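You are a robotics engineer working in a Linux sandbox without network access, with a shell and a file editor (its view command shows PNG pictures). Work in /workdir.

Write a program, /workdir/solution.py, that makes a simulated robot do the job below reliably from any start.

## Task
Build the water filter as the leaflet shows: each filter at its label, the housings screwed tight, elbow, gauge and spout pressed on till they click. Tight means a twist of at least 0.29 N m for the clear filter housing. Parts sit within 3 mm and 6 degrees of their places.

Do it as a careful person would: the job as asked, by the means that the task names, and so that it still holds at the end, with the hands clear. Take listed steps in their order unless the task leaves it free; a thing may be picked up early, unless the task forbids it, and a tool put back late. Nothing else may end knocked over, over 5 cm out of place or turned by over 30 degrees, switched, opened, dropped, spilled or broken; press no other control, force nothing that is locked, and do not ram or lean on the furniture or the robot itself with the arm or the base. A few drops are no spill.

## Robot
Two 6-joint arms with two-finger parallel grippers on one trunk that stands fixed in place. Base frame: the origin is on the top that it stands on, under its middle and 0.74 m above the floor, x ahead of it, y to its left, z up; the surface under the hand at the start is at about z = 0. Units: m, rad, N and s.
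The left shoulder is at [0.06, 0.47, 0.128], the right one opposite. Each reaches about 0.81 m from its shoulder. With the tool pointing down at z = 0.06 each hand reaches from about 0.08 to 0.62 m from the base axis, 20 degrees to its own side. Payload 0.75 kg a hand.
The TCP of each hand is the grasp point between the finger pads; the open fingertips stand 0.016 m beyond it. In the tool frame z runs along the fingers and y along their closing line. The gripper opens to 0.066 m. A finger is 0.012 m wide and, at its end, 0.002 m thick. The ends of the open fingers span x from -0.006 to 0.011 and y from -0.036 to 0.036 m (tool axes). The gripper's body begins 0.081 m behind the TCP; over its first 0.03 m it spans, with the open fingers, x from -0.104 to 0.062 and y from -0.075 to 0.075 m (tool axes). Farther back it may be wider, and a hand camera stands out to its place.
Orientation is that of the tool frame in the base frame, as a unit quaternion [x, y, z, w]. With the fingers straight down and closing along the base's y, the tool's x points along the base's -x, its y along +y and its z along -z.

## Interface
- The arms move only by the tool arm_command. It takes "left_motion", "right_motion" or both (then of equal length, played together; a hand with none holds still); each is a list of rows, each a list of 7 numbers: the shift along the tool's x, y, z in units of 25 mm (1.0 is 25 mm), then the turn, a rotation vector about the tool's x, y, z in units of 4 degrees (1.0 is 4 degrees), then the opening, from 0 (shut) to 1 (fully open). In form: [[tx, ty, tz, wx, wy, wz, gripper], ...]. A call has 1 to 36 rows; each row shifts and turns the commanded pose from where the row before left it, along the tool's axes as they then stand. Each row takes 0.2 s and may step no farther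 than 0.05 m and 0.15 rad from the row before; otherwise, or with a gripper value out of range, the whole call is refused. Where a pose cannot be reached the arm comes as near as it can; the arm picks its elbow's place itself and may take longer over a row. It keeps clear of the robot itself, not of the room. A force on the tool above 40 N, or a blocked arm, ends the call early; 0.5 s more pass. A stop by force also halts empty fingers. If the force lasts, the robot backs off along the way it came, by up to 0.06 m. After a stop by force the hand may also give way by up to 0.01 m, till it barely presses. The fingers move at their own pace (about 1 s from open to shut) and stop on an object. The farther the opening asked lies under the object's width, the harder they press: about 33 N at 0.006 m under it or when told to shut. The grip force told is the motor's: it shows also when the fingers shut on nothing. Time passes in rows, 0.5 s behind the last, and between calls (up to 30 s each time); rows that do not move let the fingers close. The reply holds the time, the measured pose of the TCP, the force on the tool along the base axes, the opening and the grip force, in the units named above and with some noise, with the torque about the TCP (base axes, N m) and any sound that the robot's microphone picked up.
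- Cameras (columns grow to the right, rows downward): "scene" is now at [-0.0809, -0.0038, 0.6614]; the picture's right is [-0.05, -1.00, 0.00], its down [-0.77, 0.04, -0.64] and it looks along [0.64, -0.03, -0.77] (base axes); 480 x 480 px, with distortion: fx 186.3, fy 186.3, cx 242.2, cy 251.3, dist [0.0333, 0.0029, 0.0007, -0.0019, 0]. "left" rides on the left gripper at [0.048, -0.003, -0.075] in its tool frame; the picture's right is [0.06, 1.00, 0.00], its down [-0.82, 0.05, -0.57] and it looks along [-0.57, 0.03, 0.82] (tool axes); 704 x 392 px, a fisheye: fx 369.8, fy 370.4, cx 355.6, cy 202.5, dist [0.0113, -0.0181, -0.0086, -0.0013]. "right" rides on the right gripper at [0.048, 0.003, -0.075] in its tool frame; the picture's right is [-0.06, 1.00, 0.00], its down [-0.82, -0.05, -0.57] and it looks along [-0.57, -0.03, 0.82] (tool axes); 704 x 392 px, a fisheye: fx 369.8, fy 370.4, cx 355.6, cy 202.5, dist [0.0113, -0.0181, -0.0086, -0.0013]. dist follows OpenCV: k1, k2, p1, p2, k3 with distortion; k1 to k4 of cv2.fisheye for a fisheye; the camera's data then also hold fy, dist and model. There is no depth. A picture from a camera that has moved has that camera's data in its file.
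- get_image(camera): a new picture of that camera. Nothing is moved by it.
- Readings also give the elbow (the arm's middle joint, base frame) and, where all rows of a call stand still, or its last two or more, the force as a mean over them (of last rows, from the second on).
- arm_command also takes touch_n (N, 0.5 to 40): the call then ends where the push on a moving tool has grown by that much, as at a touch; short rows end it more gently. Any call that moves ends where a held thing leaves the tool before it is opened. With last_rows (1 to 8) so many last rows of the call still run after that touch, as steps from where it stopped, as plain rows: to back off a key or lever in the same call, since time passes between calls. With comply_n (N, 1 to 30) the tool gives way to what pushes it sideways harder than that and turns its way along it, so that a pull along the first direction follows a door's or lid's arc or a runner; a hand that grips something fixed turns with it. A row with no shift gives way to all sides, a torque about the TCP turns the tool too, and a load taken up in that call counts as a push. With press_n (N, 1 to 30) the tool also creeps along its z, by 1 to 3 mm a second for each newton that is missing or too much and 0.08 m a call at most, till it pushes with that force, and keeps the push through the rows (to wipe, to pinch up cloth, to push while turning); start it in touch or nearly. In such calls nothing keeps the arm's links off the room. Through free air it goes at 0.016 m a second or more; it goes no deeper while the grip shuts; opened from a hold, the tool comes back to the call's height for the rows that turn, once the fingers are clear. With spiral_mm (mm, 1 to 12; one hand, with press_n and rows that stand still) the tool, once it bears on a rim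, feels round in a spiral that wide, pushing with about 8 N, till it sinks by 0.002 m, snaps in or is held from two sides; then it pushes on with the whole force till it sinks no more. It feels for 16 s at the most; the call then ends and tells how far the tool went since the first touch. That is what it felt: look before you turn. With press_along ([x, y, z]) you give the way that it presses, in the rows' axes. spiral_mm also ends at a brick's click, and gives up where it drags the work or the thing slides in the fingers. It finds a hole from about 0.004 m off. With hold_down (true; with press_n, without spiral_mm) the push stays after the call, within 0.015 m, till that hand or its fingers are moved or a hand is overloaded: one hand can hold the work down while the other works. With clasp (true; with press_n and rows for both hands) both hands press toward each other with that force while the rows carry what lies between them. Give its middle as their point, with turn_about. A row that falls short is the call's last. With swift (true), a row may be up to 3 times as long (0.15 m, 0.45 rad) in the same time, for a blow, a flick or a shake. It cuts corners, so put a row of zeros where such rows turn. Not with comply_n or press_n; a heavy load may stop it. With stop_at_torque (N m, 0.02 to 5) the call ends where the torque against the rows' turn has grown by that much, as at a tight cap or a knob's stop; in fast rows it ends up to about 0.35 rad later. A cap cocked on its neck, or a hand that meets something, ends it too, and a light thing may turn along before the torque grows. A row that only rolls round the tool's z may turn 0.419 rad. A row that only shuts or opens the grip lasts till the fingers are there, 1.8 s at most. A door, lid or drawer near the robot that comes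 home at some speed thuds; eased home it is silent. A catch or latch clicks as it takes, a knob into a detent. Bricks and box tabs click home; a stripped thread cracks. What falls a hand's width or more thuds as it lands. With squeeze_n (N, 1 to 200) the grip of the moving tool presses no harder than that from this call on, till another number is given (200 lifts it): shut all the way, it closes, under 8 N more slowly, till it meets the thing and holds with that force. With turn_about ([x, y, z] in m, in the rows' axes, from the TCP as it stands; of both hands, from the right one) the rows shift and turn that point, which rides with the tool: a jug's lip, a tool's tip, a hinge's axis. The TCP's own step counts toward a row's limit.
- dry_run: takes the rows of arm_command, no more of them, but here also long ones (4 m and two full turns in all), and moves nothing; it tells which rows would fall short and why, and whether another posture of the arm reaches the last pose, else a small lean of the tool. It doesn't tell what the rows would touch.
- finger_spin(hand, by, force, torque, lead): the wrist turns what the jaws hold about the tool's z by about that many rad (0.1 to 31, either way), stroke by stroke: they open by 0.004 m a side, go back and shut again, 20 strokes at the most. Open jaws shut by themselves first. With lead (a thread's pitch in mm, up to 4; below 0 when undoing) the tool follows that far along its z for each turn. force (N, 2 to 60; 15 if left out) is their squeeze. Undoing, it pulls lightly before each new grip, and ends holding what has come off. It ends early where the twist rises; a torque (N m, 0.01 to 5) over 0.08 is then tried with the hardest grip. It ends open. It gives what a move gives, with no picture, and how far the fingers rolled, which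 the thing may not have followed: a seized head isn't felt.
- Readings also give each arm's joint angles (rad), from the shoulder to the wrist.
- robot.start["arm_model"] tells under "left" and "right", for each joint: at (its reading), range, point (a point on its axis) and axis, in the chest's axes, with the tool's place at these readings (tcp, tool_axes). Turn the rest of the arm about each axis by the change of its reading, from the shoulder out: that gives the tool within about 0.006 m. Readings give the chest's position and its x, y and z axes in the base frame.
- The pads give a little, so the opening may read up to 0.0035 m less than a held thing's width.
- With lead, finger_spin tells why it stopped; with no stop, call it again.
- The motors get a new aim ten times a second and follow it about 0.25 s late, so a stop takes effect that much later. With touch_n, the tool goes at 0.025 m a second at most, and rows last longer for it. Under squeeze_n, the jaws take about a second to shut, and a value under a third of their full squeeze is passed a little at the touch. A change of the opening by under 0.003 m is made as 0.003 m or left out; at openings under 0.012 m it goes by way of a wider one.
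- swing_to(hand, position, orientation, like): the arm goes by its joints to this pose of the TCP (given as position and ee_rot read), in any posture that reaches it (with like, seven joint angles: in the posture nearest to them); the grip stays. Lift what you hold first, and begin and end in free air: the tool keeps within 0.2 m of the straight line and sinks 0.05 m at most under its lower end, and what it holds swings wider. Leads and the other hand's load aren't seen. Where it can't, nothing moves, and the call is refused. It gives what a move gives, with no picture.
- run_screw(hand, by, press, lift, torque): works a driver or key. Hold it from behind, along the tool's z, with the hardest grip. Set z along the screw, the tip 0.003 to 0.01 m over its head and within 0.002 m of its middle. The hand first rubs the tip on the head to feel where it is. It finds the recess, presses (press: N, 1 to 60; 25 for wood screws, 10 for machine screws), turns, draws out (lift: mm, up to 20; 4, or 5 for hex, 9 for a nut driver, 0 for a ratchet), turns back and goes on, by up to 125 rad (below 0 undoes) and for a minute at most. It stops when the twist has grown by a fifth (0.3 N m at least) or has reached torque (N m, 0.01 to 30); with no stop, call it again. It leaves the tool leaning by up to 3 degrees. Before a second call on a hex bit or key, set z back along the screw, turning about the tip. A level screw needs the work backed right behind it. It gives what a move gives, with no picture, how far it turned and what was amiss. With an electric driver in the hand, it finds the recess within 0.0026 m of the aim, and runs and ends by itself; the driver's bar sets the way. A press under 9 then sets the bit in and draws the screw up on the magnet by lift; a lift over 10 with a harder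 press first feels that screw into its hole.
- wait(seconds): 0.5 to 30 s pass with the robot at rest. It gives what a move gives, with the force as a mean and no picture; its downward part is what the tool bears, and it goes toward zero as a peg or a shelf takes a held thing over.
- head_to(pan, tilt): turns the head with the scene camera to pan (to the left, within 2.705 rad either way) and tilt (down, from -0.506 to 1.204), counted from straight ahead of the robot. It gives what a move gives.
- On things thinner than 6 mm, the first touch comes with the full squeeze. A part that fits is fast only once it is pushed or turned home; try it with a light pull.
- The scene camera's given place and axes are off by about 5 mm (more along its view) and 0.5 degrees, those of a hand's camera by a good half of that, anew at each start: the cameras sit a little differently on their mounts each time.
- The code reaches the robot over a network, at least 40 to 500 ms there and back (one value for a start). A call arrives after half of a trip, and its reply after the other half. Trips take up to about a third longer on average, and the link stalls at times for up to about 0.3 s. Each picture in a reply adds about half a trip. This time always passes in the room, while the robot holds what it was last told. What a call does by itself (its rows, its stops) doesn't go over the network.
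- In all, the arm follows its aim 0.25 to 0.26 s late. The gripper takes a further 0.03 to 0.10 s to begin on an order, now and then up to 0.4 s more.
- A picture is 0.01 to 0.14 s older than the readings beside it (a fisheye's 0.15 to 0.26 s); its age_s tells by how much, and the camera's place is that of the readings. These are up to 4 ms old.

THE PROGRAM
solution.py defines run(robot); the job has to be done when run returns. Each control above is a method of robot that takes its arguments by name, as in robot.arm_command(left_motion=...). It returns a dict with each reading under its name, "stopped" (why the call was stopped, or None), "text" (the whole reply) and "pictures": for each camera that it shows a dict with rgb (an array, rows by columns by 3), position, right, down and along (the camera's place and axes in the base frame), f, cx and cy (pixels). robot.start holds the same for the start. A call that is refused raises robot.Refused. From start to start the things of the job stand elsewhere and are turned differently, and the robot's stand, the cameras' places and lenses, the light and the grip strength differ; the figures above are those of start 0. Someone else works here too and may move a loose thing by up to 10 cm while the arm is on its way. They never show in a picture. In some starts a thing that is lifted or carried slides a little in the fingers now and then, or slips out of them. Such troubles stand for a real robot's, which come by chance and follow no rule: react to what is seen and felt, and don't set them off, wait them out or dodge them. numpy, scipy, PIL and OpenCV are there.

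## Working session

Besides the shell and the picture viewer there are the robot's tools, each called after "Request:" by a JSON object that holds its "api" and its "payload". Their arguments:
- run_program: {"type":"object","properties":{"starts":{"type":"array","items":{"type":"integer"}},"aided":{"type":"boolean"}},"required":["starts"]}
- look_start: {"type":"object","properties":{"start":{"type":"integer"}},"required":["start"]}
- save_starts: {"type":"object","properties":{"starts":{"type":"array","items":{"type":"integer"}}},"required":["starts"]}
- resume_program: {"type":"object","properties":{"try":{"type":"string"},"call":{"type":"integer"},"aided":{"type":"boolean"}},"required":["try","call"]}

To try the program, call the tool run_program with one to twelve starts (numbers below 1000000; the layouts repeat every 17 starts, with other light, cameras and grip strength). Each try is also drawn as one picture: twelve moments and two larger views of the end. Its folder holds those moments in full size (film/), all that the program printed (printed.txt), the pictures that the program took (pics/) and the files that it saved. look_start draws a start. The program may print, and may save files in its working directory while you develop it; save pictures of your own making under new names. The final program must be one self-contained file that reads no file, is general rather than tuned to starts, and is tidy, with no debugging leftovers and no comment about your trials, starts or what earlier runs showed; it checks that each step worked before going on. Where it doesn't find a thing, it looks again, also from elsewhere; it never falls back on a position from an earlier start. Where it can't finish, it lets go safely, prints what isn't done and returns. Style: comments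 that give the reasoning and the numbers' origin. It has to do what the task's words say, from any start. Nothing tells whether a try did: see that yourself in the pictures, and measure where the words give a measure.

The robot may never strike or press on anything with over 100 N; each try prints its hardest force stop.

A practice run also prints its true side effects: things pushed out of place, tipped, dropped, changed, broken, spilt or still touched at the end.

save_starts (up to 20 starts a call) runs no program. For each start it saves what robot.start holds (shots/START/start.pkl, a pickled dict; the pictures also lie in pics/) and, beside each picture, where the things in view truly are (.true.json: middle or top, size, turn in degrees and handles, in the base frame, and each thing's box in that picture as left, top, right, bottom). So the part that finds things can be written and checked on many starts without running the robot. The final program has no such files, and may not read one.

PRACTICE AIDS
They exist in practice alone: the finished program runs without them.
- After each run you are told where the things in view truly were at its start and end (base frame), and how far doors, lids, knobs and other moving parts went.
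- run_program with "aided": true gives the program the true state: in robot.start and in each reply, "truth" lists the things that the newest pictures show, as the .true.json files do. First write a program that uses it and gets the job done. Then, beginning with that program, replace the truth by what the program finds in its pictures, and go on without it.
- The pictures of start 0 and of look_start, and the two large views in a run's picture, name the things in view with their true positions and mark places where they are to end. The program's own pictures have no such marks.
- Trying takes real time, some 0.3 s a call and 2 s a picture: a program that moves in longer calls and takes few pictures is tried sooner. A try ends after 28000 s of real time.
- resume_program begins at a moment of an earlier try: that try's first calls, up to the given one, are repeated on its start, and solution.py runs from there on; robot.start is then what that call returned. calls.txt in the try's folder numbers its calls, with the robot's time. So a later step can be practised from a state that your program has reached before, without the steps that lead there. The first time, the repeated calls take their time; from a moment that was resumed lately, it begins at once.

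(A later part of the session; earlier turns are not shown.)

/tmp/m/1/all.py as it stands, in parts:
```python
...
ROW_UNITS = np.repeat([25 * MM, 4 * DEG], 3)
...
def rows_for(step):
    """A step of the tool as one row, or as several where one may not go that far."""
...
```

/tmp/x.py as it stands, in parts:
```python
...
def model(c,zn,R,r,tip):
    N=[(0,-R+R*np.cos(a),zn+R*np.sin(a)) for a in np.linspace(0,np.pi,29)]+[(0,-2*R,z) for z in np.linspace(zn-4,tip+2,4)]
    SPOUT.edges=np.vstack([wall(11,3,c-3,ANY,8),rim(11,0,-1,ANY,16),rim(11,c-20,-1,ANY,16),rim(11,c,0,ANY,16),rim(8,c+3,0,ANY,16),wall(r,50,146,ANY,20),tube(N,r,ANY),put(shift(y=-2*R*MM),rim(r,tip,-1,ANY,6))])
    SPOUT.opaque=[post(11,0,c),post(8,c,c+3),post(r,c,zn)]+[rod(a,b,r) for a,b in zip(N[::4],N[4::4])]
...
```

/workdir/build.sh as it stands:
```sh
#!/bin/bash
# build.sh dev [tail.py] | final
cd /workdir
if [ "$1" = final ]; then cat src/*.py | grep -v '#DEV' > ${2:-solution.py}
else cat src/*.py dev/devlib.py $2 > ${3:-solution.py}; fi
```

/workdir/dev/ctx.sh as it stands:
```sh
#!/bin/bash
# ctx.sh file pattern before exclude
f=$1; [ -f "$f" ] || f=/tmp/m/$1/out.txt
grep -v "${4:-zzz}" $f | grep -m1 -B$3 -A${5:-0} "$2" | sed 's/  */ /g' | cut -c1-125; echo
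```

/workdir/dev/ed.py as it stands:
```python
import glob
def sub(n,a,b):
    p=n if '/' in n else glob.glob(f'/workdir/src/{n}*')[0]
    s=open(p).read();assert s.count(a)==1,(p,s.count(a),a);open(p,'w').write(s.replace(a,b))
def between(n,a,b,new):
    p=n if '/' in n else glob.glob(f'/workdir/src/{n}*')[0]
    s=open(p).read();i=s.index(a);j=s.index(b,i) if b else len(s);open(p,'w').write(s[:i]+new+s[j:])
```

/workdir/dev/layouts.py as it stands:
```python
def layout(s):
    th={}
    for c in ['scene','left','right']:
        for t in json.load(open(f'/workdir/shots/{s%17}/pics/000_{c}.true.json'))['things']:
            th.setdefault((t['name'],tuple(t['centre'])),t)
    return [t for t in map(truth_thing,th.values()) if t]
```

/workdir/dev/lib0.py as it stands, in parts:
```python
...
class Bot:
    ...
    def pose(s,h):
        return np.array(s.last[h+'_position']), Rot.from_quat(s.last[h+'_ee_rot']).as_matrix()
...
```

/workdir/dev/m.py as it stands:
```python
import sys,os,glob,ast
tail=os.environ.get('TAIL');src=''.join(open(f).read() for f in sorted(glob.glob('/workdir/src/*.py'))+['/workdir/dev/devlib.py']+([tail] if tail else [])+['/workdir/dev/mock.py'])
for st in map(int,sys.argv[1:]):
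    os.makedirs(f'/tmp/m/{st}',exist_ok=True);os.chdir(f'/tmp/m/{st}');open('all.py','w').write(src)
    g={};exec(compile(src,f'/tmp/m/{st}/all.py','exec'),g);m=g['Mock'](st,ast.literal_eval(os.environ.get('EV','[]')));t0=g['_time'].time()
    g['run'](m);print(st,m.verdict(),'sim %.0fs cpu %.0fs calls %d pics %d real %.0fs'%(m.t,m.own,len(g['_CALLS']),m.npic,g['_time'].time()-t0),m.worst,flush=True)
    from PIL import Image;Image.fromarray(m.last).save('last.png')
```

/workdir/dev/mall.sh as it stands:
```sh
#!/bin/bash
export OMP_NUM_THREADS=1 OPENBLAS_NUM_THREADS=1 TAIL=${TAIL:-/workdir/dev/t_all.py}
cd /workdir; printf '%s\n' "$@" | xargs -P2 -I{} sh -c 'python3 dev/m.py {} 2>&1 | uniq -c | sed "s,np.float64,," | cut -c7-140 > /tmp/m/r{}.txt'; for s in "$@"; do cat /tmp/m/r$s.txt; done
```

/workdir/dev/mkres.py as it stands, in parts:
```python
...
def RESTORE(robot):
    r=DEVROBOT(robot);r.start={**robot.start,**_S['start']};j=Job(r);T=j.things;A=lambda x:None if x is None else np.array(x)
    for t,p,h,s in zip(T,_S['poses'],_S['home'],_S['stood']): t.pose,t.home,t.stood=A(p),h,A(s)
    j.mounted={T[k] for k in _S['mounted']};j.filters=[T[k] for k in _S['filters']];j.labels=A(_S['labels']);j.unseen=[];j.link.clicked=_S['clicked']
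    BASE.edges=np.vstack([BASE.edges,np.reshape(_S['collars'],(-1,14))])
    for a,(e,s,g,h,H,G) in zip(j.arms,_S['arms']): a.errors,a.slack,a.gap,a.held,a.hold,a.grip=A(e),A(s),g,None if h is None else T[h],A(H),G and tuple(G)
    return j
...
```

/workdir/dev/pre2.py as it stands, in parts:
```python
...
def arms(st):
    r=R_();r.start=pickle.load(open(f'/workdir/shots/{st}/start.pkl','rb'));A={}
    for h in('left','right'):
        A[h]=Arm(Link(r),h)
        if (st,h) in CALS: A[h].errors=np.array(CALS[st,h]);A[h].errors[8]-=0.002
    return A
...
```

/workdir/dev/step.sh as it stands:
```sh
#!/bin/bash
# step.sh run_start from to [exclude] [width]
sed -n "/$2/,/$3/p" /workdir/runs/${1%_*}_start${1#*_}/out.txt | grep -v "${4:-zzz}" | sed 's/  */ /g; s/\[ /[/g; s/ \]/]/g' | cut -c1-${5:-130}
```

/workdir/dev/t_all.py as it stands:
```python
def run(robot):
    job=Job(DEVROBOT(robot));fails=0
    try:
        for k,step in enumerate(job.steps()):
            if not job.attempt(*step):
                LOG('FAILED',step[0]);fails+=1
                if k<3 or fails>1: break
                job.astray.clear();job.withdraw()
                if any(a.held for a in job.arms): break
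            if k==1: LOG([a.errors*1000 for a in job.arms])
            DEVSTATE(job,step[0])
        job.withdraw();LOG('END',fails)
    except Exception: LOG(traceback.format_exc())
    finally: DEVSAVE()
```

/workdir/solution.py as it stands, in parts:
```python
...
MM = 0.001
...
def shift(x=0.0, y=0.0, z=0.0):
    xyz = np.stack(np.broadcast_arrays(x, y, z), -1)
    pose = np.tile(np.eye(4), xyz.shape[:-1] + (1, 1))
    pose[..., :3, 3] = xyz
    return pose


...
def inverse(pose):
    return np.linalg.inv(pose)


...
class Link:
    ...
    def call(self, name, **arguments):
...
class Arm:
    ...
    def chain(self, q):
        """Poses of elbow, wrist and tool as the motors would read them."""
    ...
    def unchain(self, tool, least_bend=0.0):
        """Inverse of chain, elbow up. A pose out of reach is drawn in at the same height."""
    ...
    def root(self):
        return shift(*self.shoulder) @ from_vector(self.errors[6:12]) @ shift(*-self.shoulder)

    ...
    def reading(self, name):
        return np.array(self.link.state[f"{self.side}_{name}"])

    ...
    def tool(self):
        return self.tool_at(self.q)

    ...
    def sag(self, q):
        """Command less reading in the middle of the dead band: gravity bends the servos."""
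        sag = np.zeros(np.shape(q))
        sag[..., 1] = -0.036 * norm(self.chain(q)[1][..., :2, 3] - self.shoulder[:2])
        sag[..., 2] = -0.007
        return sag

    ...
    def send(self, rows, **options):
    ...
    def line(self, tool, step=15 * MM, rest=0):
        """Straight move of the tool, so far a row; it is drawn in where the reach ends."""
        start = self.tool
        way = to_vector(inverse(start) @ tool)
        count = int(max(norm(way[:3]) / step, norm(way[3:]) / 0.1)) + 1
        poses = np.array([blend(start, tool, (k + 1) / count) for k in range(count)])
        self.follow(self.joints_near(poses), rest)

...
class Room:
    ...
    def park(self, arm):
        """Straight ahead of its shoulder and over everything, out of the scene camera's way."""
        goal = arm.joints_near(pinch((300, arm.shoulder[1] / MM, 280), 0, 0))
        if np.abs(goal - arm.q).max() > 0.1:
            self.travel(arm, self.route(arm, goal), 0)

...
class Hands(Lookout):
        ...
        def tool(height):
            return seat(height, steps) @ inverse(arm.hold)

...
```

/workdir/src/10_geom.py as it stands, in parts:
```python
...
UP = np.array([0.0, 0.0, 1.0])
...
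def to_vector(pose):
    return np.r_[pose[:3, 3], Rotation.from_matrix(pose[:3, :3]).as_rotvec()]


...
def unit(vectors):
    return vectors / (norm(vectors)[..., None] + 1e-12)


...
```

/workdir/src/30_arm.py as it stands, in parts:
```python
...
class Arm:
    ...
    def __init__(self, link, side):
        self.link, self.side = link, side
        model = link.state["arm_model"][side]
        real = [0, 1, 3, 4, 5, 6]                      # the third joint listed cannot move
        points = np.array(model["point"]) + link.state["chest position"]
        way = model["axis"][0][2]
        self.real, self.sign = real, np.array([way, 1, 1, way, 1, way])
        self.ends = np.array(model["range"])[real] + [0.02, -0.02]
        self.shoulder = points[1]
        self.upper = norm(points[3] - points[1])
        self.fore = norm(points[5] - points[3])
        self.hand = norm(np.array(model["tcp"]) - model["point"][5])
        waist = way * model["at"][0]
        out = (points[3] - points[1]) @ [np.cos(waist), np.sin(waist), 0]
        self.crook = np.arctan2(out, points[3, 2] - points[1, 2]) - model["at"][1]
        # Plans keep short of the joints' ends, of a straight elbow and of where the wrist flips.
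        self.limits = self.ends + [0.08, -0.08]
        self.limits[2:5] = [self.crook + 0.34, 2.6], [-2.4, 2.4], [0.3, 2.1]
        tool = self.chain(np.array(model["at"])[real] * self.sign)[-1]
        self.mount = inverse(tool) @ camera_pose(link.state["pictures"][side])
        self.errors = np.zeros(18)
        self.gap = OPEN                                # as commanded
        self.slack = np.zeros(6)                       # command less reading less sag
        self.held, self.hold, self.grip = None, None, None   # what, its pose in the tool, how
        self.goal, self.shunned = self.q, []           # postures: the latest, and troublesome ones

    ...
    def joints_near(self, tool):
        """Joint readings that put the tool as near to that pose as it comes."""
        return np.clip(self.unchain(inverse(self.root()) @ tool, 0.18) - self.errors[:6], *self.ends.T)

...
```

```bash
cd /workdir && cat dev/mkres.py; grep -n "def arm_command" -A48 dev/mock.py | cut -c1-220
```

```text
# mkres.py run start call tail.py : solution.py whose RESTORE(robot) gives the job as it stood after that call
import sys,os,pickle,glob,copy,subprocess,numpy as np
from PIL import Image
n,st,N=sys.argv[1],int(sys.argv[2]),int(sys.argv[3]);d=f'/workdir/runs/{n}_start{st}';f=d+f'/res{N}.txt'
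if not os.path.exists(f):
    C=pickle.load(open(d+'/calls.pkl','rb'))
    F=sorted((f for f in glob.glob(d+'/pics/*.png') if not f.split('/')[-1].startswith('000')),key=lambda f:int(f.split('/')[-1].split('_')[0]));P=[i for i,c in enumerate(C) if c[0]=='get_image']
    class Stop(BaseException): pass
    class Rob:
        class Refused(Exception): pass
        start=C[0][2];i=0
        def __getattr__(s,name):
            def f(**a):
                if s.i==N: raise Stop
                s.i+=1;c=C[s.i];assert c[0]==name,(s.i,name)
                if isinstance(c[2],str): raise s.Refused(c[2])
                r=copy.deepcopy(c[2])
                if name=='get_image': r['pictures'][a['camera']]['rgb']=np.array(Image.open(F[P.index(s.i)]))[...,:3]
                return r
            return f
    os.makedirs('/tmp/rp/x',exist_ok=True);os.chdir('/tmp/rp/x');g={};exec(compile(open(d+'/solution.py').read(),d+'/solution.py','exec'),g);J=[];old=g['Job'].__init__
    def init(s,r): old(s,r);J.append(s)
    g['Job'].__init__=init;g['print']=lambda *a,**k:print(*a,**k) if 'file' in k else None
    try: g['run'](Rob())
    except Stop: pass
    j=J[0];T=j.things;L=lambda x:None if x is None else np.array(x).tolist()
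    S=dict(poses=[L(t.pose) for t in T],home=[t.home for t in T],stood=[L(t.stood) for t in T],mounted=[T.index(t) for t in j.mounted],filters=[T.index(t) for t in j.filters],labels=L(j.labels),clicked=j.link.clicked,
      arms=[(L(a.errors),L(a.slack),float(a.gap),T.index(a.held) if a.held else None,L(a.hold),L(a.grip)) for a in j.arms],collars=L(j.base.kind.edges[len(j.base.kind.edges)-len(g['COLLAR'])*sum(h in j.mounted and h.place[2]<0.041 for h in j.housings):]),
      start={'arm_model':C[0][2]['arm_model'],'pictures':{c:{k:L(p[k]) for k in('position','right','down','along')} for c,p in C[0][2]['pictures'].items()}})
    open(f,'w').write(repr(S))
os.chdir('/workdir');open('/tmp/tail.py','w').write('_S='+open(f).read()+'''
def RESTORE(robot):
    r=DEVROBOT(robot);r.start={**robot.start,**_S['start']};j=Job(r);T=j.things;A=lambda x:None if x is None else np.array(x)
    for t,p,h,s in zip(T,_S['poses'],_S['home'],_S['stood']): t.pose,t.home,t.stood=A(p),h,A(s)
    j.mounted={T[k] for k in _S['mounted']};j.filters=[T[k] for k in _S['filters']];j.labels=A(_S['labels']);j.unseen=[];j.link.clicked=_S['clicked']
    BASE.edges=np.vstack([BASE.edges,np.reshape(_S['collars'],(-1,14))])
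    for a,(e,s,g,h,H,G) in zip(j.arms,_S['arms']): a.errors,a.slack,a.gap,a.held,a.hold,a.grip=A(e),A(s),g,None if h is None else T[h],A(H),G and tuple(G)
    return j
'''+open(sys.argv[4]).read());subprocess.run(['./build.sh','dev','/tmp/tail.py'])
116:    def arm_command(s,left_motion=None,right_motion=None,**opt):
117-        s.enter();a=s.A['left' if left_motion else 'right'];rows=left_motion or right_motion;s.heard=[];s.trace=[];stop=None;s.strain=0
118-        a.squeeze=min(33,opt.get('squeeze_n',a.squeeze))
119-        for r in rows:
120-            v=np.array(r[:6])*ROW_UNITS
121-            if not np.isfinite(r).all() or norm(v[:3])>0.05 or norm(v[3:])>(0.15 if v[:5].any() else 0.419) or not 0<=r[6]<=1 or len(rows)>36: raise s.Refused('row %s'%v)
122-        if 'spiral_mm' in opt:
123-            P=apply(s.base.pose,np.c_[SOCKETS+NIPPLES,[0]*6]*MM);d=(P-a.held.place)[:,:2];d=d[norm(d).argmin()];LOG('MOCK spiral',d/MM,opt)
124-            if norm(d)<0.004:
125-                dz=s.support(a.held,a.held.place+[*d,0])-a.held.place[2];a.j=a.joints_near(shift(*d,dz)@a.tool_at(a.j));c=a.bearing_down(a.j,a.held.place,3);a.cmd=a.chain(c+a.sag(c))[-1]
126-        for r in rows:
127-            s.t+=0.2;stop=s.row(a,r,opt)
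128-            if stop: break
129-        s.t+=0.5
130-        if s.strain>0.003: LOG('MOCK strain %.1f'%(s.strain/MM))
131-        if os.environ.get('DBG'): LOG('        cmd',(a.c-a.j)[1:3]*1000)
132-        if s.trace:
133-            o=s.A['left' if a.side=='right' else 'right'];Q=np.array([q for q,_ in s.trace]);g=s.trace[-1][1]
134-            for n,sol in[(t.name,t.solids()) for t in s.T if t is not a.held and t.kind is not RING]+[('furniture',FURNITURE),('other arm',o.solids(o.j))]:
135-                c=a.clearance(Q,sol,g,load=False).min()
136-                if c<0.0015: LOG('MOCK CLOSE',a.side,n,'%.1f'%(c/MM))
137-                s.worst=min(s.worst,(round(c,4),n))
138-        r={'stopped':stop,'text':'\n'.join(s.heard),'time':s.t,'pictures':{},'truth':s.truth()}
139-        for h,a in s.A.items():
140-            T=a.chain(a.j)[-1];j=np.zeros(7);j[a.real]=a.j*a.sign
141-            r.update({h+'_position':T[:3,3].round(4),h+'_joint angles':j.round(3),h+'_finger_gap':a.g,h+'_gripper_force':33*bool(a.held),h+'_wrist_force':[0,0,round(a.F+1,1)],h+'_moment':[0,0,a.M]})
142-        s.cpu=_time.process_time();return r
143-    def get_image(s,camera):
144-        s.enter();p=dict(s.start['pictures'][camera]);H,W=p['rgb'].shape[:2];s.npic+=1
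145-        if camera=='scene': C=camera_pose(p)@from_vector([.004,-.004,.005,.006,-.005,.004])
146-        else:
147-            a=s.A[camera];N=a.chain(a.j)[-1]@a.mount;C=a.tool_at(a.j)@a.eye()
148-            p.update(position=N[:3,3].round(4),right=N[:3,0].round(4),down=N[:3,1].round(4),along=N[:3,2].round(4))
149-        if camera not in s.rays:
150-            K=np.array([[p['f'],0,p['cx']],[0,p['fy'],p['cy']],[0,0,1]]);uv=np.stack(np.meshgrid(np.arange(W),np.arange(H)),-1).reshape(-1,1,2).astype(float)
151-            xy=(cv2.fisheye if p['model']=='fisheye' else cv2).undistortPoints(uv,K,np.array(p['dist'],float)).reshape(H,W,2)
152-            s.rays[camera]=np.float32(unit(np.dstack([np.clip(xy,-9,9),np.ones((H,W))])))+np.float32(1e-7),View(p,C)
153-        rays,V=s.rays[camera];V.pose=C;D=rays@np.float32(C[:3,:3].T)
154-        depth=np.where(D[...,2]<-0.05,-C[2,3]/D[...,2],9).astype(np.float32);x=C[0,3]+depth*D[...,0]
155-        im=(np.float32([150,100,62])*(1+0.1*np.sin(x*300)+0.06*np.sin(x*1100))[...,None]).astype(np.float32);im[(x>0.75)|(depth>5)]=(120,108,100)
156-        items=[(t.pose@P,z,c) for t in s.T for (P,z),c in looks(t)]
157-        for h,a in s.A.items():
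158-            a.link.state[h+'_finger_gap']=a.g
159-            if h!=camera: items+=[(P,z*0.85,(30,30,30)) for P,z in a.solids(a.j)]
160-        G=lattice(*[[-1,0,1]]*3)
161-        for P,z,c in sorted(items,key=lambda i:i[2] is None):
162-            pts=apply(P,G*z[:3])
163-            if ((pts-C[:3,3])@C[:3,2]).max()<0: continue
164-            uv=V.project(pts);m=2+0.1*np.ptp(uv,axis=0).max();(u0,v0),(u1,v1)=np.clip(uv.min(0)-m,0,[W,H]).astype(int),np.clip(uv.max(0)+m,0,[W,H]).astype(int)
```

```bash
cd /workdir && export OMP_NUM_THREADS=1 OPENBLAS_NUM_THREADS=1; cat > /tmp/t1.py <<'E'
def realign(self):
    q=self.unchain(inverse(self.root())@self.tool,0.3)-self.errors[:6];q=np.clip(q,*(self.ends+[0.03,-0.03]).T)
    aim=q+self.sag(q);like=np.zeros(7);like[self.real]=aim*self.sign;pose=self.chain(aim)[-1]
    r=self.link.call("swing_to",hand=self.side,position=pose[:3,3].tolist(),orientation=Rotation.from_matrix(pose[:3,:3]).as_quat().tolist(),like=like.tolist())
    self.slack=np.zeros(6);print('want',(q*1000).round(),'got',(self.q*1000).round(),r['time'],[l for l in r['text'].split('\n') if not l.startswith(_STD)])
def show(a): print(a.link.state['time'],a.reading('joint angles')*1000,a.reading('position')*1000,a.reading('wrist_force'),a.reading('finger_gap')*1000)
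def run(robot):
    j=RESTORE(robot);a=min(j.arms,key=lambda a:a.q[2]);show(a)
    try:
        realign(a);show(a);a.send(np.zeros((2,6)));show(a);realign(a);show(a)
        T=shift(z=0.01)@a.tool;a.line(T);show(a);print((a.tool-T)[:3,3]/MM)
        j.park(a);show(a);print(a.tool[:3,3]/MM)
    except Trouble as t: print(t)
E
python3 dev/mkres.py 025 57 481 /tmp/t1.py; ls -la solution.py
```

```text
-rw-r--r-- 1 agent agent 138300 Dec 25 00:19 solution.py
```

Request:
{"api": "resume_program", "payload": {"try": "025_start57", "call": 481, "aided": true}}

```text
start 57: the program ran to its end; ended at 753 s after 5 calls; force stops 0; side effects: filter jar2 is still touched; picture: runs/026_start57/film.png
truly, at the start (base frame, m): filter base middle [0.311, 0.011, 0.034], turned -134.0 degrees; sealing ring middle [0.275, 0.295, 0.014], turned -90.0 degrees; white sediment filter middle [0.367, -0.247, 0.054], turned 152.0 degrees; sealing ring middle [0.365, 0.296, 0.014], turned -90.0 degrees; black carbon filter middle [0.472, -0.267, 0.054], turned -88.0 degrees; sealing ring middle [0.455, 0.297, 0.014], turned -90.0 degrees; orange resin filter middle [0.288, -0.244, 0.054], turned 43.0 degrees; clear filter housing middle [0.275, 0.391, 0.065], turned -90.0 degrees; clear filter housing middle [0.365, 0.392, 0.065], turned -90.0 degrees; clear filter housing middle [0.455, 0.393, 0.065], turned -90.0 degrees; inlet elbow middle [0.29, -0.365, 0.022], turned -88.0 degrees; pressure gauge middle [0.355, -0.364, 0.022], turned -88.0 degrees; swan neck spout middle [0.483, -0.364, 0.098], turned 92.0 degrees; grey tray middle [0.384, -0.318, 0.01], turned -88.0 degrees; grey tray middle [0.365, 0.344, 0.007], turned -90.0 degrees; water filter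 leaflet middle [0.623, 0.015, 0.133], turned -90.0 degrees
truly, at the end (base frame, m): filter base middle [0.311, 0.011, 0.034], turned -134.0 degrees; sealing ring middle [0.257, -0.061, 0.036], turned 167.0 degrees; white sediment filter middle [0.382, 0.067, 0.102], turned 33.0 degrees; sealing ring middle [0.383, 0.067, 0.036], turned 169.0 degrees; black carbon filter middle [0.319, 0.003, 0.102], turned -72.0 degrees; sealing ring middle [0.32, 0.003, 0.036], turned -177.0 degrees; orange resin filter middle [0.258, -0.062, 0.102], turned 74.0 degrees; clear filter housing middle [0.32, 0.003, 0.099], turned -109.0 degrees; clear filter housing middle [0.382, 0.067, 0.099], turned -138.0 degrees; clear filter housing middle [0.518, 0.458, 0.337], turned 55.0 degrees; inlet elbow middle [0.29, -0.365, 0.022], turned -88.0 degrees; pressure gauge middle [0.355, -0.364, 0.022], turned -88.0 degrees; swan neck spout middle [0.483, -0.364, 0.098], turned 92.0 degrees; grey tray middle [0.384, -0.318, 0.01], turned -88.0 degrees; water filter leaflet middle [0.623, 0.015, 0.133], turned -90.0 degrees; grey tray middle [0.365, 0.344, 0.007], turned -90.0 degrees
743.5 [1319.  853.    0.   77. -316. 1855.  394.] [259.1 -67.1 280.4] [  4.9 -19.9  14.7] 53.900000000000006
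want [-1320.   638.   497.   305.  1659.  -456.] got [-1320.   748.   305.   307.  1787.  -421.] 744.8 []
744.8 [1319.  862.    0.   77. -316. 1895.  384.] [256.9 -61.3 273. ] [  5.  -19.9  13.5] 53.900000000000006
745.9 [1319.  862.    0.   75. -316. 1895.  384.] [256.9 -61.2 272.8] [  4.9 -20.   13.7] 53.900000000000006
want [-1320.   647.   497.   303.  1697.  -447.] got [-1320.   760.   299.   307.  1826.  -407.] 747.0 []
747.0 [1319.  871.    0.   77. -318. 1932.  370.] [255.2 -55.9 265.8] [  4.1 -19.8  13.8] 53.900000000000006
747.9 [1319.  871.    0.   75. -319. 1957.  367.] [253.8 -51.4 264.5] [  4.9 -16.9   7.3] 53.900000000000006
[ -1.4   4.5 -11.4]
the left arm stopped in row 18 (left hand): the arm was blocked; the commanded pose is now the measured one
```

```bash
cd /workdir && export OMP_NUM_THREADS=1 OPENBLAS_NUM_THREADS=1; cat > /tmp/t1.py <<'E'
def realign(self,bend,up=0):
    q=self.unchain(inverse(self.root())@shift(z=up)@self.tool,bend)-self.errors[:6];q=np.clip(q,*(self.ends+[0.03,-0.03]).T)
    aim=q+self.sag(q);like=np.zeros(7);like[self.real]=aim*self.sign;pose=self.chain(aim)[-1]
    r=self.link.call("swing_to",hand=self.side,position=pose[:3,3].tolist(),orientation=Rotation.from_matrix(pose[:3,:3]).as_quat().tolist(),like=like.tolist())
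    self.slack=np.zeros(6);print('like',(like*1000).round(),self.chain(q)[-1][:3,3]/MM,[l for l in r['text'].split('\n') if not l.startswith(_STD)])
def show(a): print(a.link.state['time'],a.reading('joint angles')*1000,a.reading('position')*1000,a.reading('wrist_force'))
def run(robot):
    j=RESTORE(robot);a=min(j.arms,key=lambda a:a.q[2]);show(a)
    v=to_vector(inverse(a.tool)@shift(-0.01,0.03,0)@a.tool)/ROW_UNITS
    print(robot.dry_run(left_motion=[[*map(float,v),0]])['text'][:600])
    for b in(0.5,0.7,1.0):
      try:
        realign(a,b,0.02);show(a)
        if a.reading('joint angles')[3]>a.crook: a.send(np.zeros((2,6)));show(a);realign(a,0.3);show(a);break
      except Trouble as t: print(t)
E
python3 dev/mkres.py 025 57 481 /tmp/t1.py
```

```text
(no output)
```

Request:
{"api": "resume_program", "payload": {"try": "025_start57", "call": 481, "aided": true}}

```text
start 57: the program ran to its end; ended at 748 s after 4 calls; force stops 0; side effects: filter jar2 is still touched; picture: runs/027_start57/film.png
truly, at the start (base frame, m): filter base middle [0.311, 0.011, 0.034], turned -134.0 degrees; sealing ring middle [0.275, 0.295, 0.014], turned -90.0 degrees; white sediment filter middle [0.367, -0.247, 0.054], turned 152.0 degrees; sealing ring middle [0.365, 0.296, 0.014], turned -90.0 degrees; black carbon filter middle [0.472, -0.267, 0.054], turned -88.0 degrees; sealing ring middle [0.455, 0.297, 0.014], turned -90.0 degrees; orange resin filter middle [0.288, -0.244, 0.054], turned 43.0 degrees; clear filter housing middle [0.275, 0.391, 0.065], turned -90.0 degrees; clear filter housing middle [0.365, 0.392, 0.065], turned -90.0 degrees; clear filter housing middle [0.455, 0.393, 0.065], turned -90.0 degrees; inlet elbow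 middle [0.29, -0.365, 0.022], turned -88.0 degrees; pressure gauge middle [0.355, -0.364, 0.022], turned -88.0 degrees; swan neck spout middle [0.483, -0.364, 0.098], turned 92.0 degrees; grey tray middle [0.384, -0.318, 0.01], turned -88.0 degrees; grey tray middle [0.365, 0.344, 0.007], turned -90.0 degrees; water filter leaflet middle [0.623, 0.015, 0.133], turned -90.0 degrees
truly, at the end (base frame, m): filter base middle [0.311, 0.011, 0.034], turned -134.0 degrees; sealing ring middle [0.257, -0.061, 0.036], turned 167.0 degrees; white sediment filter middle [0.382, 0.067, 0.102], turned 33.0 degrees; sealing ring middle [0.383, 0.067, 0.036], turned 169.0 degrees; black carbon filter middle [0.319, 0.003, 0.102], turned -72.0 degrees; sealing ring middle [0.32, 0.003, 0.036], turned -177.0 degrees; orange resin filter middle [0.258, -0.062, 0.102], turned 74.0 degrees; clear filter housing middle [0.32, 0.003, 0.099], turned -109.0 degrees; clear filter housing middle [0.382, 0.067, 0.099], turned -138.0 degrees; clear filter housing middle [0.239, 0.021, 0.272], turned 16.0 degrees; inlet elbow middle [0.29, -0.365, 0.022], turned -88.0 degrees; pressure gauge middle [0.355, -0.364, 0.022], turned -88.0 degrees; swan neck spout middle [0.483, -0.364, 0.098], turned 92.0 degrees; grey tray middle [0.384, -0.318, 0.01], turned -88.0 degrees; water filter leaflet middle [0.623, 0.015, 0.133], turned -90.0 degrees
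743.5 [1319.  853.    0.   77. -316. 1855.  394.] [259.1 -67.1 280.4] [  4.9 -19.9  14.7]
every row is in reach
like [1320.  466.    0.  690. -305. 1616.  468.] [250.4 -32.4 300.7] []
744.9 [1318.  843.    0.   73. -319. 1979.  361.] [251.5 -43.4 279.1] [  4.  -15.9   6.3]
like [1319.  332.    0.  890. -296. 1664.  457.] [237.3  13.7 299.6] []
746.1 [1316.  827.    0.   72. -328. 2096.  332.] [244.8 -18.6 283.2] [  5.  -15.5   6.6]
like [1316.  106.    0. 1190. -289. 1695.  455.] [217.9  88.  304. ] []
747.5 [1307.  785.    0.   70. -363. 2211.  272.] [242.2  12.7 303.5] [  3.6 -14.9   7. ]
```

```bash
cd /workdir && export OMP_NUM_THREADS=1 OPENBLAS_NUM_THREADS=1; cat > /tmp/t1.py <<'E'
def run(robot):
    j=RESTORE(robot);a=j.arms[0];T=shift(z=0.02)@a.chain(a.q)[-1]
    def at(left,up=0):
        w=T[:3,3]-a.hand*T[:3,2]-a.shoulder;n=unit(w+up*MM*UP)*(a.upper+a.fore-left*MM);return shift(*n-w)@T
    P=[at(8)];j.link.call("swing_to",hand='left',position=P[0][:3,3].tolist(),orientation=Rotation.from_matrix(T[:3,:3]).as_quat().tolist())
    def go(*pts):
        S=np.array(P+[at(*p) for p in pts]);P[0]=S[-1];a.send([r for s in inverse(S[:-1])@S[1:] for r in rows_for(s)]);b=a.reading('joint angles')[3]-a.crook;return round(float(b),2)
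    try:
      for d,down in((0,15),(2,15),(5,15),(2,0),(5,0),(1,15),(3,15),(3,25),(7,15),(3,8)):
        b1=go((-d,down),(-d,down),(-d,down));b2=go((-d,down/2),(2,0),(8,0));print('unflip',d,down,b1,b2,end=' | ')
        if b2>0:
            for left in(3,2,1,0,-1,-3):
                b=go((30,0),(left,20),(left,50),(left,80),(8,90));go((8,45),(8,0));print(left,b,end='; ')
                if b<0: break
        print()
    except Trouble as t: print(t)
E
python3 dev/mkres.py 025 57 481 /tmp/t1.py
```

```text
(no output)
```

Request:
{"api": "resume_program", "payload": {"try": "025_start57", "call": 481}}

```text
start 57: the program ran to its end; ended at 770 s after 21 calls; force stops 0; side effects: filter jar2 is still touched; picture: runs/028_start57/film.png
truly, at the start (base frame, m): filter base middle [0.311, 0.011, 0.034], turned -134.0 degrees; sealing ring middle [0.275, 0.295, 0.014], turned -90.0 degrees; white sediment filter middle [0.367, -0.247, 0.054], turned 152.0 degrees; sealing ring middle [0.365, 0.296, 0.014], turned -90.0 degrees; black carbon filter middle [0.472, -0.267, 0.054], turned -88.0 degrees; sealing ring middle [0.455, 0.297, 0.014], turned -90.0 degrees; orange resin filter middle [0.288, -0.244, 0.054], turned 43.0 degrees; clear filter housing middle [0.275, 0.391, 0.065], turned -90.0 degrees; clear filter housing middle [0.365, 0.392, 0.065], turned -90.0 degrees; clear filter housing middle [0.455, 0.393, 0.065], turned -90.0 degrees; inlet elbow middle [0.29, -0.365, 0.022], turned -88.0 degrees; pressure gauge middle [0.355, -0.364, 0.022], turned -88.0 degrees; swan neck spout middle [0.483, -0.364, 0.098], turned 92.0 degrees; grey tray middle [0.384, -0.318, 0.01], turned -88.0 degrees; grey tray middle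 [0.365, 0.344, 0.007], turned -90.0 degrees; water filter leaflet middle [0.623, 0.015, 0.133], turned -90.0 degrees
truly, at the end (base frame, m): filter base middle [0.311, 0.011, 0.034], turned -134.0 degrees; sealing ring middle [0.257, -0.061, 0.036], turned 167.0 degrees; white sediment filter middle [0.382, 0.067, 0.102], turned 33.0 degrees; sealing ring middle [0.383, 0.067, 0.036], turned 169.0 degrees; black carbon filter middle [0.319, 0.003, 0.102], turned -72.0 degrees; sealing ring middle [0.32, 0.003, 0.036], turned -177.0 degrees; orange resin filter middle [0.258, -0.062, 0.102], turned 74.0 degrees; clear filter housing middle [0.32, 0.003, 0.099], turned -109.0 degrees; clear filter housing middle [0.382, 0.067, 0.099], turned -138.0 degrees; clear filter housing middle [0.256, -0.061, 0.227], turned 16.0 degrees; inlet elbow middle [0.29, -0.365, 0.022], turned -88.0 degrees; pressure gauge middle [0.355, -0.364, 0.022], turned -88.0 degrees; swan neck spout middle [0.483, -0.364, 0.098], turned 92.0 degrees; grey tray middle [0.384, -0.318, 0.01], turned -88.0 degrees; water filter leaflet middle [0.623, 0.015, 0.133], turned -90.0 degrees
unflip 0 15 -0.04 -0.12 | 
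unflip 2 15 -0.03 -0.12 | 
unflip 5 15 -0.09 -0.12 | 
unflip 2 0 -0.12 -0.12 | 
unflip 5 0 -0.06 -0.12 | 
unflip 1 15 -0.12 -0.11 | 
unflip 3 15 -0.04 -0.12 | 
unflip 3 25 -0.08 -0.12 | 
unflip 7 15 -0.04 -0.12 | 
unflip 3 8 -0.12 -0.12 |
```

```bash
cd /workdir && export OMP_NUM_THREADS=1 OPENBLAS_NUM_THREADS=1; cat > /tmp/t1.py <<'E'
def run(robot):
    j=RESTORE(robot);a=j.arms[0];T=shift(z=0.02)@a.chain(a.q)[-1];B=lambda:round(float(a.reading('joint angles')[3]-a.crook),2)
    def at(left,up=0):
        w=T[:3,3]-a.hand*T[:3,2]-a.shoulder;n=unit(w+up*MM*UP)*(a.upper+a.fore-left*MM);return shift(*n-w)@T
    P=[at(8)]
    def swing(left):
        P[0]=at(left);like=np.zeros(7);like[a.real]=a.unchain(P[0])*a.sign
        r=j.link.call("swing_to",hand='left',position=P[0][:3,3].tolist(),orientation=Rotation.from_matrix(T[:3,:3]).as_quat().tolist(),like=like.tolist());print('swing',left,r['time'],B(),[l for l in r['text'].split('\n') if not l.startswith(_STD)])
    def go(*pts):
        S=np.array(P+[at(*p) for p in pts]);P[0]=S[-1];a.send([r for s in inverse(S[:-1])@S[1:] for r in rows_for(s)]);return B()
    def flip():
        for left in(3,2,1,0,-1,-3):
            b=go((30,0),(left,20),(left,50),(left,80),(left,110),(left,140),(8,150));go((8,75),(8,0));print(left,b,end='; ')
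            if b<0: break
        print()
    try:
        try: a.send([to_vector(inverse(T)@shift(z=0.01)@T)/ROW_UNITS],touch_n=0.5)
        except Trouble as t: print(t)
        swing(8)
        if B()<0: swing(30);swing(8)
        for h,n in((150,4),(150,10),(100,3),(60,2),(60,6),(100,6),(150,4)):
            if B()>0: flip()
            b1=go((1,h/2),*[(-3,h)]*12);b2=go(*[(-3,u) for u in np.linspace(h,0,n+1)[1:-1]],(0,5),(8,0));print('unflip',h,n,b1,b2)
    except Trouble as t: print(t)
E
python3 dev/mkres.py 025 57 481 /tmp/t1.py
```

```text
(no output)
```

Request:
{"api": "resume_program", "payload": {"try": "025_start57", "call": 481}}

```text
start 57: the program ran to its end; ended at 868 s after 90 calls; force stops 0; side effects: filter jar2 is still touched; picture: runs/029_start57/film.png
truly, at the start (base frame, m): filter base middle [0.311, 0.011, 0.034], turned -134.0 degrees; sealing ring middle [0.275, 0.295, 0.014], turned -90.0 degrees; white sediment filter middle [0.367, -0.247, 0.054], turned 152.0 degrees; sealing ring middle [0.365, 0.296, 0.014], turned -90.0 degrees; black carbon filter middle [0.472, -0.267, 0.054], turned -88.0 degrees; sealing ring middle [0.455, 0.297, 0.014], turned -90.0 degrees; orange resin filter middle [0.288, -0.244, 0.054], turned 43.0 degrees; clear filter housing middle [0.275, 0.391, 0.065], turned -90.0 degrees; clear filter housing middle [0.365, 0.392, 0.065], turned -90.0 degrees; clear filter housing middle [0.455, 0.393, 0.065], turned -90.0 degrees; inlet elbow middle [0.29, -0.365, 0.022], turned -88.0 degrees; pressure gauge middle [0.355, -0.364, 0.022], turned -88.0 degrees; swan neck spout middle [0.483, -0.364, 0.098], turned 92.0 degrees; grey tray middle [0.384, -0.318, 0.01],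 turned -88.0 degrees; grey tray middle [0.365, 0.344, 0.007], turned -90.0 degrees; water filter leaflet middle [0.623, 0.015, 0.133], turned -90.0 degrees
truly, at the end (base frame, m): filter base middle [0.311, 0.011, 0.034], turned -134.0 degrees; sealing ring middle [0.257, -0.061, 0.036], turned 167.0 degrees; white sediment filter middle [0.382, 0.067, 0.102], turned 33.0 degrees; sealing ring middle [0.383, 0.067, 0.036], turned 169.0 degrees; black carbon filter middle [0.319, 0.003, 0.102], turned -72.0 degrees; sealing ring middle [0.32, 0.003, 0.036], turned -177.0 degrees; orange resin filter middle [0.257, -0.062, 0.102], turned 78.0 degrees; clear filter housing middle [0.32, 0.003, 0.099], turned -109.0 degrees; clear filter housing middle [0.382, 0.067, 0.099], turned -138.0 degrees; clear filter housing middle [0.251, -0.067, 0.265], turned 11.0 degrees; inlet elbow middle [0.29, -0.365, 0.022], turned -88.0 degrees; pressure gauge middle [0.355, -0.364, 0.022], turned -88.0 degrees; swan neck spout middle [0.483, -0.364, 0.098], turned 92.0 degrees; grey tray middle [0.384, -0.318, 0.01], turned -88.0 degrees; water filter leaflet middle [0.623, 0.015, 0.133], turned -90.0 degrees
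the left arm stopped in row 1 (left hand): the force on the tool changed by as much as was asked; the commanded pose now lies on the row's line, as far along as the tool got
swing 8 746.5 -0.12 []
swing 30 747.9 -0.12 []
swing 8 749.2 -0.12 []
unflip 150 4 -0.02 0.01
3 0.06; 2 0.08; 1 0.06; 0 0.06; -1 0.06; -3 0.07; 
unflip 150 10 0.05 0.06
3 0.12; 2 0.08; 1 0.08; 0 0.06; -1 0.09; -3 0.1; 
unflip 100 3 0.05 0.03
3 0.06; 2 0.07; 1 0.07; 0 0.06; -1 0.09; -3 0.07; 
unflip 60 2 0.02 0.28
3 0.48; 2 0.47; 1 0.49; 0 0.49; -1 0.47; -3 0.09; 
unflip 60 6 0.07 0.05
3 0.06; 2 0.41; 1 0.45; 0 0.45; -1 0.45; -3 0.46; 
unflip 100 6 0.15 0.03
3 0.1; 2 0.09; 1 0.08; 0 0.08; -1 0.07; -3 0.05; 
unflip 150 4 0.11 0.1
```

```bash
cd /workdir && python3 - <<'E'
exec(open('dev/ed.py').read())
sub('30','''        self.ends = np.array(model["range"])[real] + [0.02, -0.02]
''','''        self.ends = np.array(model["range"])[real] + [0.06, -0.06]
''')
sub('30','''        self.limits = self.ends + [0.08, -0.08]
        self.limits[2:5] = [self.crook + 0.34, 2.6]''','''        self.limits = self.ends + [0.04, -0.04]
        self.limits[2:5] = [self.crook + 0.4, 2.6]''')
sub('30','''        """Joint readings that put the tool as near to that pose as it comes."""
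        return np.clip(self.unchain(inverse(self.root()) @ tool, 0.18)''','''        """Joint readings that put the tool as near to that pose as it comes. They keep 7 mm short
        of a straight elbow: a command may be 3 mm off, and an elbow that passes through stays there."""
        return np.clip(self.unchain(inverse(self.root()) @ tool, 0.3 + self.errors[2])''')
E
grep -n "0.3 + self" src/30_arm.py; grep -h "array(\[" runs/025_start5*/out.txt | sed 's/  */ /g' | cut -c1-260; dev/step.sh 025_58 "STEP elbow 0" "STEP gauge" "register\|creep\|ease" 150
```

```text
122:        return np.clip(self.unchain(inverse(self.root()) @ tool, 0.3 + self.errors[2]) - self.errors[:6], *self.ends.T)
[29 69s] [array([-15. , 10.6, -3.4, 25.6, -35.1, 22.5, -3.1, 1.3, 0.6, 5.9, -11.8, -1.8, -0.4, -0.7, 2.5, -3.5, 0.1, 1.2]), array([ -2.1, 6.5, -0.7, -1.2, 21.2, -20.9, 2.8, 0.1, 0.3, -0. , -8.2, -0.3, 1.6, 2. , -2.9, -1.5, 6.2, 0. ])]
[29 59s] [array([-12. , 7.8, -3.4, 72.7, -25.8, -32.5, -3.3, -1.7, -2.4, 0.4, -4.3, -1.5, 0.5, 0.9, -0.9, 1.7, 4.8, -0.8]), array([ -2.1, -0.5, -4.5, 27. , -23.7, 52.3, 1.8, 0.8, -0.5, -1.7, -0.4, -0.3, -0.6, 0.6, -0.4, -5.4, -8.1, 1.1])]
[29 61s] [array([-13.9, 4.3, 4.5, 52.3, -0.9, -37.4, 0.8, -4.1, -1.5, 2.4, -11.6, -1.7, -1.6, 1. , -0.9, 7.1, -2.3, -2.3]), array([ 22.3, 7. , 4.3, -101.3, 2.1, -25.6, -0.6, 6.3, -0.9, -9.2, -15.2, 2.7, -1.3, -1.4, 5.2, -2. , 4.3, -0.4])]
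[29 63s] [array([ -3.8, 4.6, 6.6, 31.7, -9.2, -39.3, 1.5, -3.3, 0.6, -1.3, -4.4, -0.5, -0.2, 0.5, -0.4, 0.1, 7.5, -0.6]), array([ 17. , 8.9, -6.8, -64.7, -19.4, -13.2, -2.5, 2.8, -2.2, -1.2, -7.8, 2.1, 0.5, 0.6, 2.3, -4.5, 3.2, -0.1])]
[29 68s] [array([ 9.2, -5. , -1.1, -34.6, -22.8, -5.4, 2.3, 1.4, -3.2, -5.2, 0.6, 1.1, 0.3, -2.4, -4.3, -0. , 1.2, 0. ]), array([ 1.7, 12.7, -2.4, -8.7, -41.9, 0.8, -1.9, -1.5, 1.5, 0.6, -7.3, 0.2, -3. , 1.1, 1.3, 1.5, 2.1, 0.4])]
[29 76s] [array([-11.8, 0.6, 2.2, 74.8, -31.3, -8.4, -4.8, 1. , -3.1, 1.3, -6. , -1.4, -0.6, 0.2, 2.8, -2.8, 5.8, 0.6]), array([-14.3, 1.1, 1.2, 78.5, -33.1, 11.8, 4. , 0.5, -1. , 9.2, -1.3, -1.8, 4. , 1. , -0.6, -5.9, -0.1, 0.5])]
[652 1178s] STEP elbow 0
[652 1178s] plan elbow right grip 0 0 turn 0 [inf 1.8]
[654 1187s] inspect 1 elbow 0.72 at [288.5 -389.4 3.5] lean 0.8 yaw -85.7 ERR [-1.4 0.2 -0.5] 0.7
[658 1195s] gripped gap 0.0 24.8 [0.1 0. 0.5]
[658 1195s] TROUBLE the fingers didn't close on the elbow
[658 1195s] STEP elbow 1
[661 1201s] plan elbow right grip 0 0 turn 0 [inf 3.1]
[663 1203s] inspect 1 elbow 0.00 at [288.5 -389.4 3.5] lean 0.8 yaw -85.7 ERR [-11.6 -90.9 -0.5] 6.7
[663 1203s] TROUBLE the elbow isn't where it should be
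[663 1203s] STEP elbow 2
[664 1209s] face right [280. 68. 1.] cost 10.3
[666 1211s] face right [20. 68. 1.] cost 10.5
[668 1216s] face right [120. 68. 1.] cost 10.7
[670 1222s] search elbow 0.34 at [298.9 -297.6 4.2] lean 0.9 yaw -94.7 ERR [-1.1 1. 0.2] -2.3
[670 1222s] plan elbow right grip 0 0 turn 0 [inf 2.3]
[672 1231s] inspect 1 elbow 0.65 at [299.2 -297.8 3.7] lean 0.8 yaw -93.0 ERR [-0.9 0.7 -0.3] -0.6
[681 1245s] gripped gap 16.6 32.1 [0.2 -0.8 4.]
[682 1247s] face left [260. 20. 1.2] cost 3.0
[686 1258s] inspect 2 onbase elbow 0.67 at [-165.3 16.3 79.8] lean 1.6 yaw 0.7 ERR [0.5 -0.5 0.8] -0.3
[695 1270s] inspect 2 onbase elbow 0.68 at [-168.7 18.3 52.] lean 0.3 yaw -0.3 ERR [0.7 -0.1 1.] -0.3 tilt 1
[695 1270s] station 52 miss [1.2 0.6 0.]
[703 1279s] inspect 2 onbase elbow 0.68 at [-170. 17.9 51.9] lean 0.1 yaw 0.3 ERR [0.5 -0.9 0.9] -0.7 tilt 1
[703 1279s] station 52 miss [0.1 -0.1 -0.1]
[709 1287s] inspect 2 onbase elbow 0.72 at [-168.8 17.8 36.7] lean 1.0 yaw -0.4 ERR [0.6 -0.7 1.7] -0.4 tilt 1
[710 1290s] press 6 [-0. 0.1 -0.1] [-1.4 -1.4 11.8]
[711 1292s] press 9 [-0. 0.2 -0.2] [-0.5 -1.5 15.9]
[712 1293s] press 12 [-0. 0.2 -0.2] [-0.4 -2. 19.3]
[713 1295s] >> arm_command {} ['heard: snap'] 
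[713 1295s] press 15 [-0.2 0.1 -1.] [-0.8 -3.6 20.8]
[719 1302s] inspect 2 onbase elbow 0.66 at [-169.4 17.1 35.1] lean 1.5 yaw 0.5 ERR [0.2 -0.4 1.1] 0.5
[719 1302s] STEP gauge 0
```

```bash
cd /workdir && sed -i 's/tool, 0.3 + self.errors\[2\])/tool, 0.3)/' src/30_arm.py && timeout 570 dev/mall.sh 0 1 2 3 4 5 6 7 8 9 10 11 12 13
```

```text
1 0 OK sim 1121s cpu 46s calls 658 pics 161 real 67s ((0.0026), 'base')
1 1 OK sim 1151s cpu 42s calls 709 pics 153 real 63s ((0.0024), 'base')
1 2 OK sim 1129s cpu 51s calls 675 pics 170 real 75s ((0.003), 'base')
1 3 OK sim 1098s cpu 47s calls 648 pics 152 real 69s ((0.002), 'base')
1 4 OK sim 1071s cpu 48s calls 632 pics 149 real 72s ((0.0024), 'base')
1 5 OK sim 1064s cpu 49s calls 635 pics 151 real 72s ((0.0021), 'base')
1 6 OK sim 1107s cpu 45s calls 667 pics 156 real 66s ((0.0021), 'base')
1 7 OK sim 1090s cpu 46s calls 680 pics 172 real 68s ((0.0024), 'base')
1 filter 2: the filter doesn't sit on its pin
1 8 OK sim 1024s cpu 41s calls 628 pics 155 real 61s ((-0.0011), 'other arm')
1 9 OK sim 961s cpu 37s calls 595 pics 149 real 56s ((0.0033), 'base')
1 10 OK sim 963s cpu 33s calls 589 pics 145 real 51s ((0.0031), 'base')
1 11 OK sim 1054s cpu 40s calls 640 pics 147 real 58s ((0.0022), 'base')
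1 12 OK sim 1020s cpu 35s calls 625 pics 160 real 53s ((0.0031), 'base')
1 13 OK sim 1052s cpu 38s calls 627 pics 149 real 56s ((0.0015), 'base')
```

```bash
cd /workdir && dev/ctx.sh /tmp/m/8/out.txt "MOCK CLOSE" 8 "creep\|register" 2 | cut -c1-150 | head -40;  dev/ctx.sh /tmp/m/8/out.txt "TROUBLE" 8 "creep\|register" 2 | cut -c1-150 | head -20; grep -c RELAY /tmp/m/{0,1,2,3,4,5,6,7,8,9,10,11,12,13}/out.txt | tr '\n' ' '; dev/mall.sh 14 15 16
```

```text
[573 930s] STEP spout 0
[573 930s] plan spout right grip 0 -9 turn 9 RELAY [350. 0. 200.] [inf inf inf 8.8 inf 8.4]
[575 936s] inspect 1 spout 0.68 at [ 431.6 -340.6 9.1] lean 4.1 yaw 89.6 ERR [ 1.4 -2.1 4.8] 1.4
[579 942s] MOCK gripped spout off [-3. -3.4 0. ] z 61.9
[580 943s] gripped gap 8.0 33 [0 0 1]
[582 946s] plan spout right grip 0 -9 turn 18 RELAY [250. 0. 200.] [ inf inf inf 11.3 inf 13.4]
[583 955s] plan spout left grip 6 -2 turn 0 [4.1 inf]
[585 959s] inspect 1 spout 0.74 at [254.7 -4.9 200.7] lean 3.9 yaw -93.9 ERR [ 2.5 -1.6 1.4] -2.4
[587 962s] MOCK CLOSE left other arm -1.0
[588 964s] MOCK CLOSE left other arm -0.9
[589 965s] MOCK CLOSE left other arm -1.1

[209 321s] inspect 2 onbase filter 0.55 at [-1. 0.6 97.8] lean 1.5 ERR [ 0.9 1. -0.3] carbon
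[213 325s] inspect 2 onbase filter 0.47 at [-1.9 -0.2 75.3] lean 0.3 ERR [-0.9 1. 3. ] carbon
[213 325s] station 72 miss [-1.4 -1.2 3.3]
[217 328s] inspect 2 onbase filter 0.48 at [ 0.3 -0.2 71.3] lean 0.3 ERR [-0.4 0.8 3.1] carbon
[217 328s] station 72 miss [ 0.4 0. -0.7]
[223 335s] ease [281.3 120.7 128.5] sup 1.0
[228 340s] inspect 2 onbase filter 0.59 at [ 0.6 3.1 53.3] lean 2.4 ERR [-5.4 1.5 1.3] carbon
[228 340s] check filter [0.6 3.1 1.3] lean 2.4
[228 340s] TROUBLE the filter doesn't sit on its pin
[228 340s] STEP filter 2 1
[228 340s] check filter [0.6 3.1 1.3] lean 2.4

/tmp/m/0/out.txt:2 /tmp/m/1/out.txt:3 /tmp/m/2/out.txt:0 /tmp/m/3/out.txt:3 /tmp/m/4/out.txt:2 /tmp/m/5/out.txt:2 /tmp/m/6/out.txt:2 /tmp/m/7/out.txt:0 /tmp/m/8/out.txt:2 /tmp/m/9/out.txt:0 /tmp/m/10/out.txt:0 /tmp/m/11/out.txt:2 /tmp/m/12/out.txt:0 /tmp/m/13/out.txt:2 1 14 OK sim 1115s cpu 41s calls 676 pics 156 real 60s ((0.0031), 'base')
1 15 OK sim 1113s cpu 43s calls 667 pics 167 real 63s ((-0.0002), 'housing')
1 16 OK sim 1090s cpu 46s calls 658 pics 163 real 66s ((0.0023), 'base')
```

```bash
cd /workdir && dev/ctx.sh /tmp/m/15/out.txt "MOCK CLOSE" 6 "register" 2 | cut -c1-150 | head -24; grep -A12 "plan spout.*RELAY" runs/02[35]*/out.txt | grep -v "creep\|register" | sed 's/  */ /g' | cut -c1-170 | head -40
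```

```text
[472 796s] creep [ 1. 1.5 -0.1] sup 1.0 bend 0.57 [14.1 -5. ]
[473 797s] creep [ 0.6 0.3 -1.8] sup 1.0 bend 0.58 [-14.2 5. ]
[473 797s] MOCK gripped housing off [0.5 1.9 0. ] z 82.1
[474 799s] MOCK strain 3.3
[475 803s] twist 0.05 19 14 [0. 0. 8.] [0. 0. 5.] 33
[476 804s] stroke 11.8 of 18.8 [-2.6 -0.5 -7.5]
[477 806s] MOCK CLOSE right housing 1.0
[478 811s] creep [1.3 1.2 0.4] sup 1.0 bend 0.58 [14.1 -5. ]
[479 812s] creep [ 0.4 -0.1 -2.6] sup 1.0 bend 0.59 [-14.2 5. ]

runs/023_start42/out.txt:[673 1108s] plan spout right grip 0 -9 turn 9 RELAY [350. 0. 200.] [inf inf inf 8.8 inf 8.4]
runs/023_start42/out.txt-[675 1114s] inspect 1 spout 0.84 at [ 424.5 -340.7 3.9] lean 3.9 yaw 87.6 ERR [ 0. -2.5 -0.1] -0.3 tilt 4
runs/023_start42/out.txt-[683 1125s] gripped gap 7.8 33.0 [-0.7 -0.3 -0.2]
runs/023_start42/out.txt:[685 1128s] plan spout right grip 0 -9 turn 18 RELAY [250. 0. 200.] [ inf inf inf 11.1 inf 12.9]
runs/023_start42/out.txt-[686 1137s] plan spout left grip 6 -2 turn 0 [ 4. inf]
runs/023_start42/out.txt-[688 1140s] inspect 1 spout 0.85 at [249.5 -3.5 201.3] lean 2.2 yaw -90.2 ERR [-3.6 -0.9 0.6] -1.0 tilt 2
runs/023_start42/out.txt-[694 1150s] gripped gap 7.8 32.6 [ 2.8 -3. 0.1]
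runs/023_start42/out.txt-[698 1156s] face right [100. 20. 1.] cost 2.4
runs/023_start42/out.txt-[702 1166s] face right [60. 32. 1.] cost 6.0
runs/023_start42/out.txt-[704 1170s] neck 132
runs/023_start42/out.txt-[704 1170s] inspect 2 onbase spout 0.76 at [166.7 -1.4 73.1] lean 0.8 yaw 1.2 ERR [-0.3 -1.4 -0. ] 0.2 tilt 1
```

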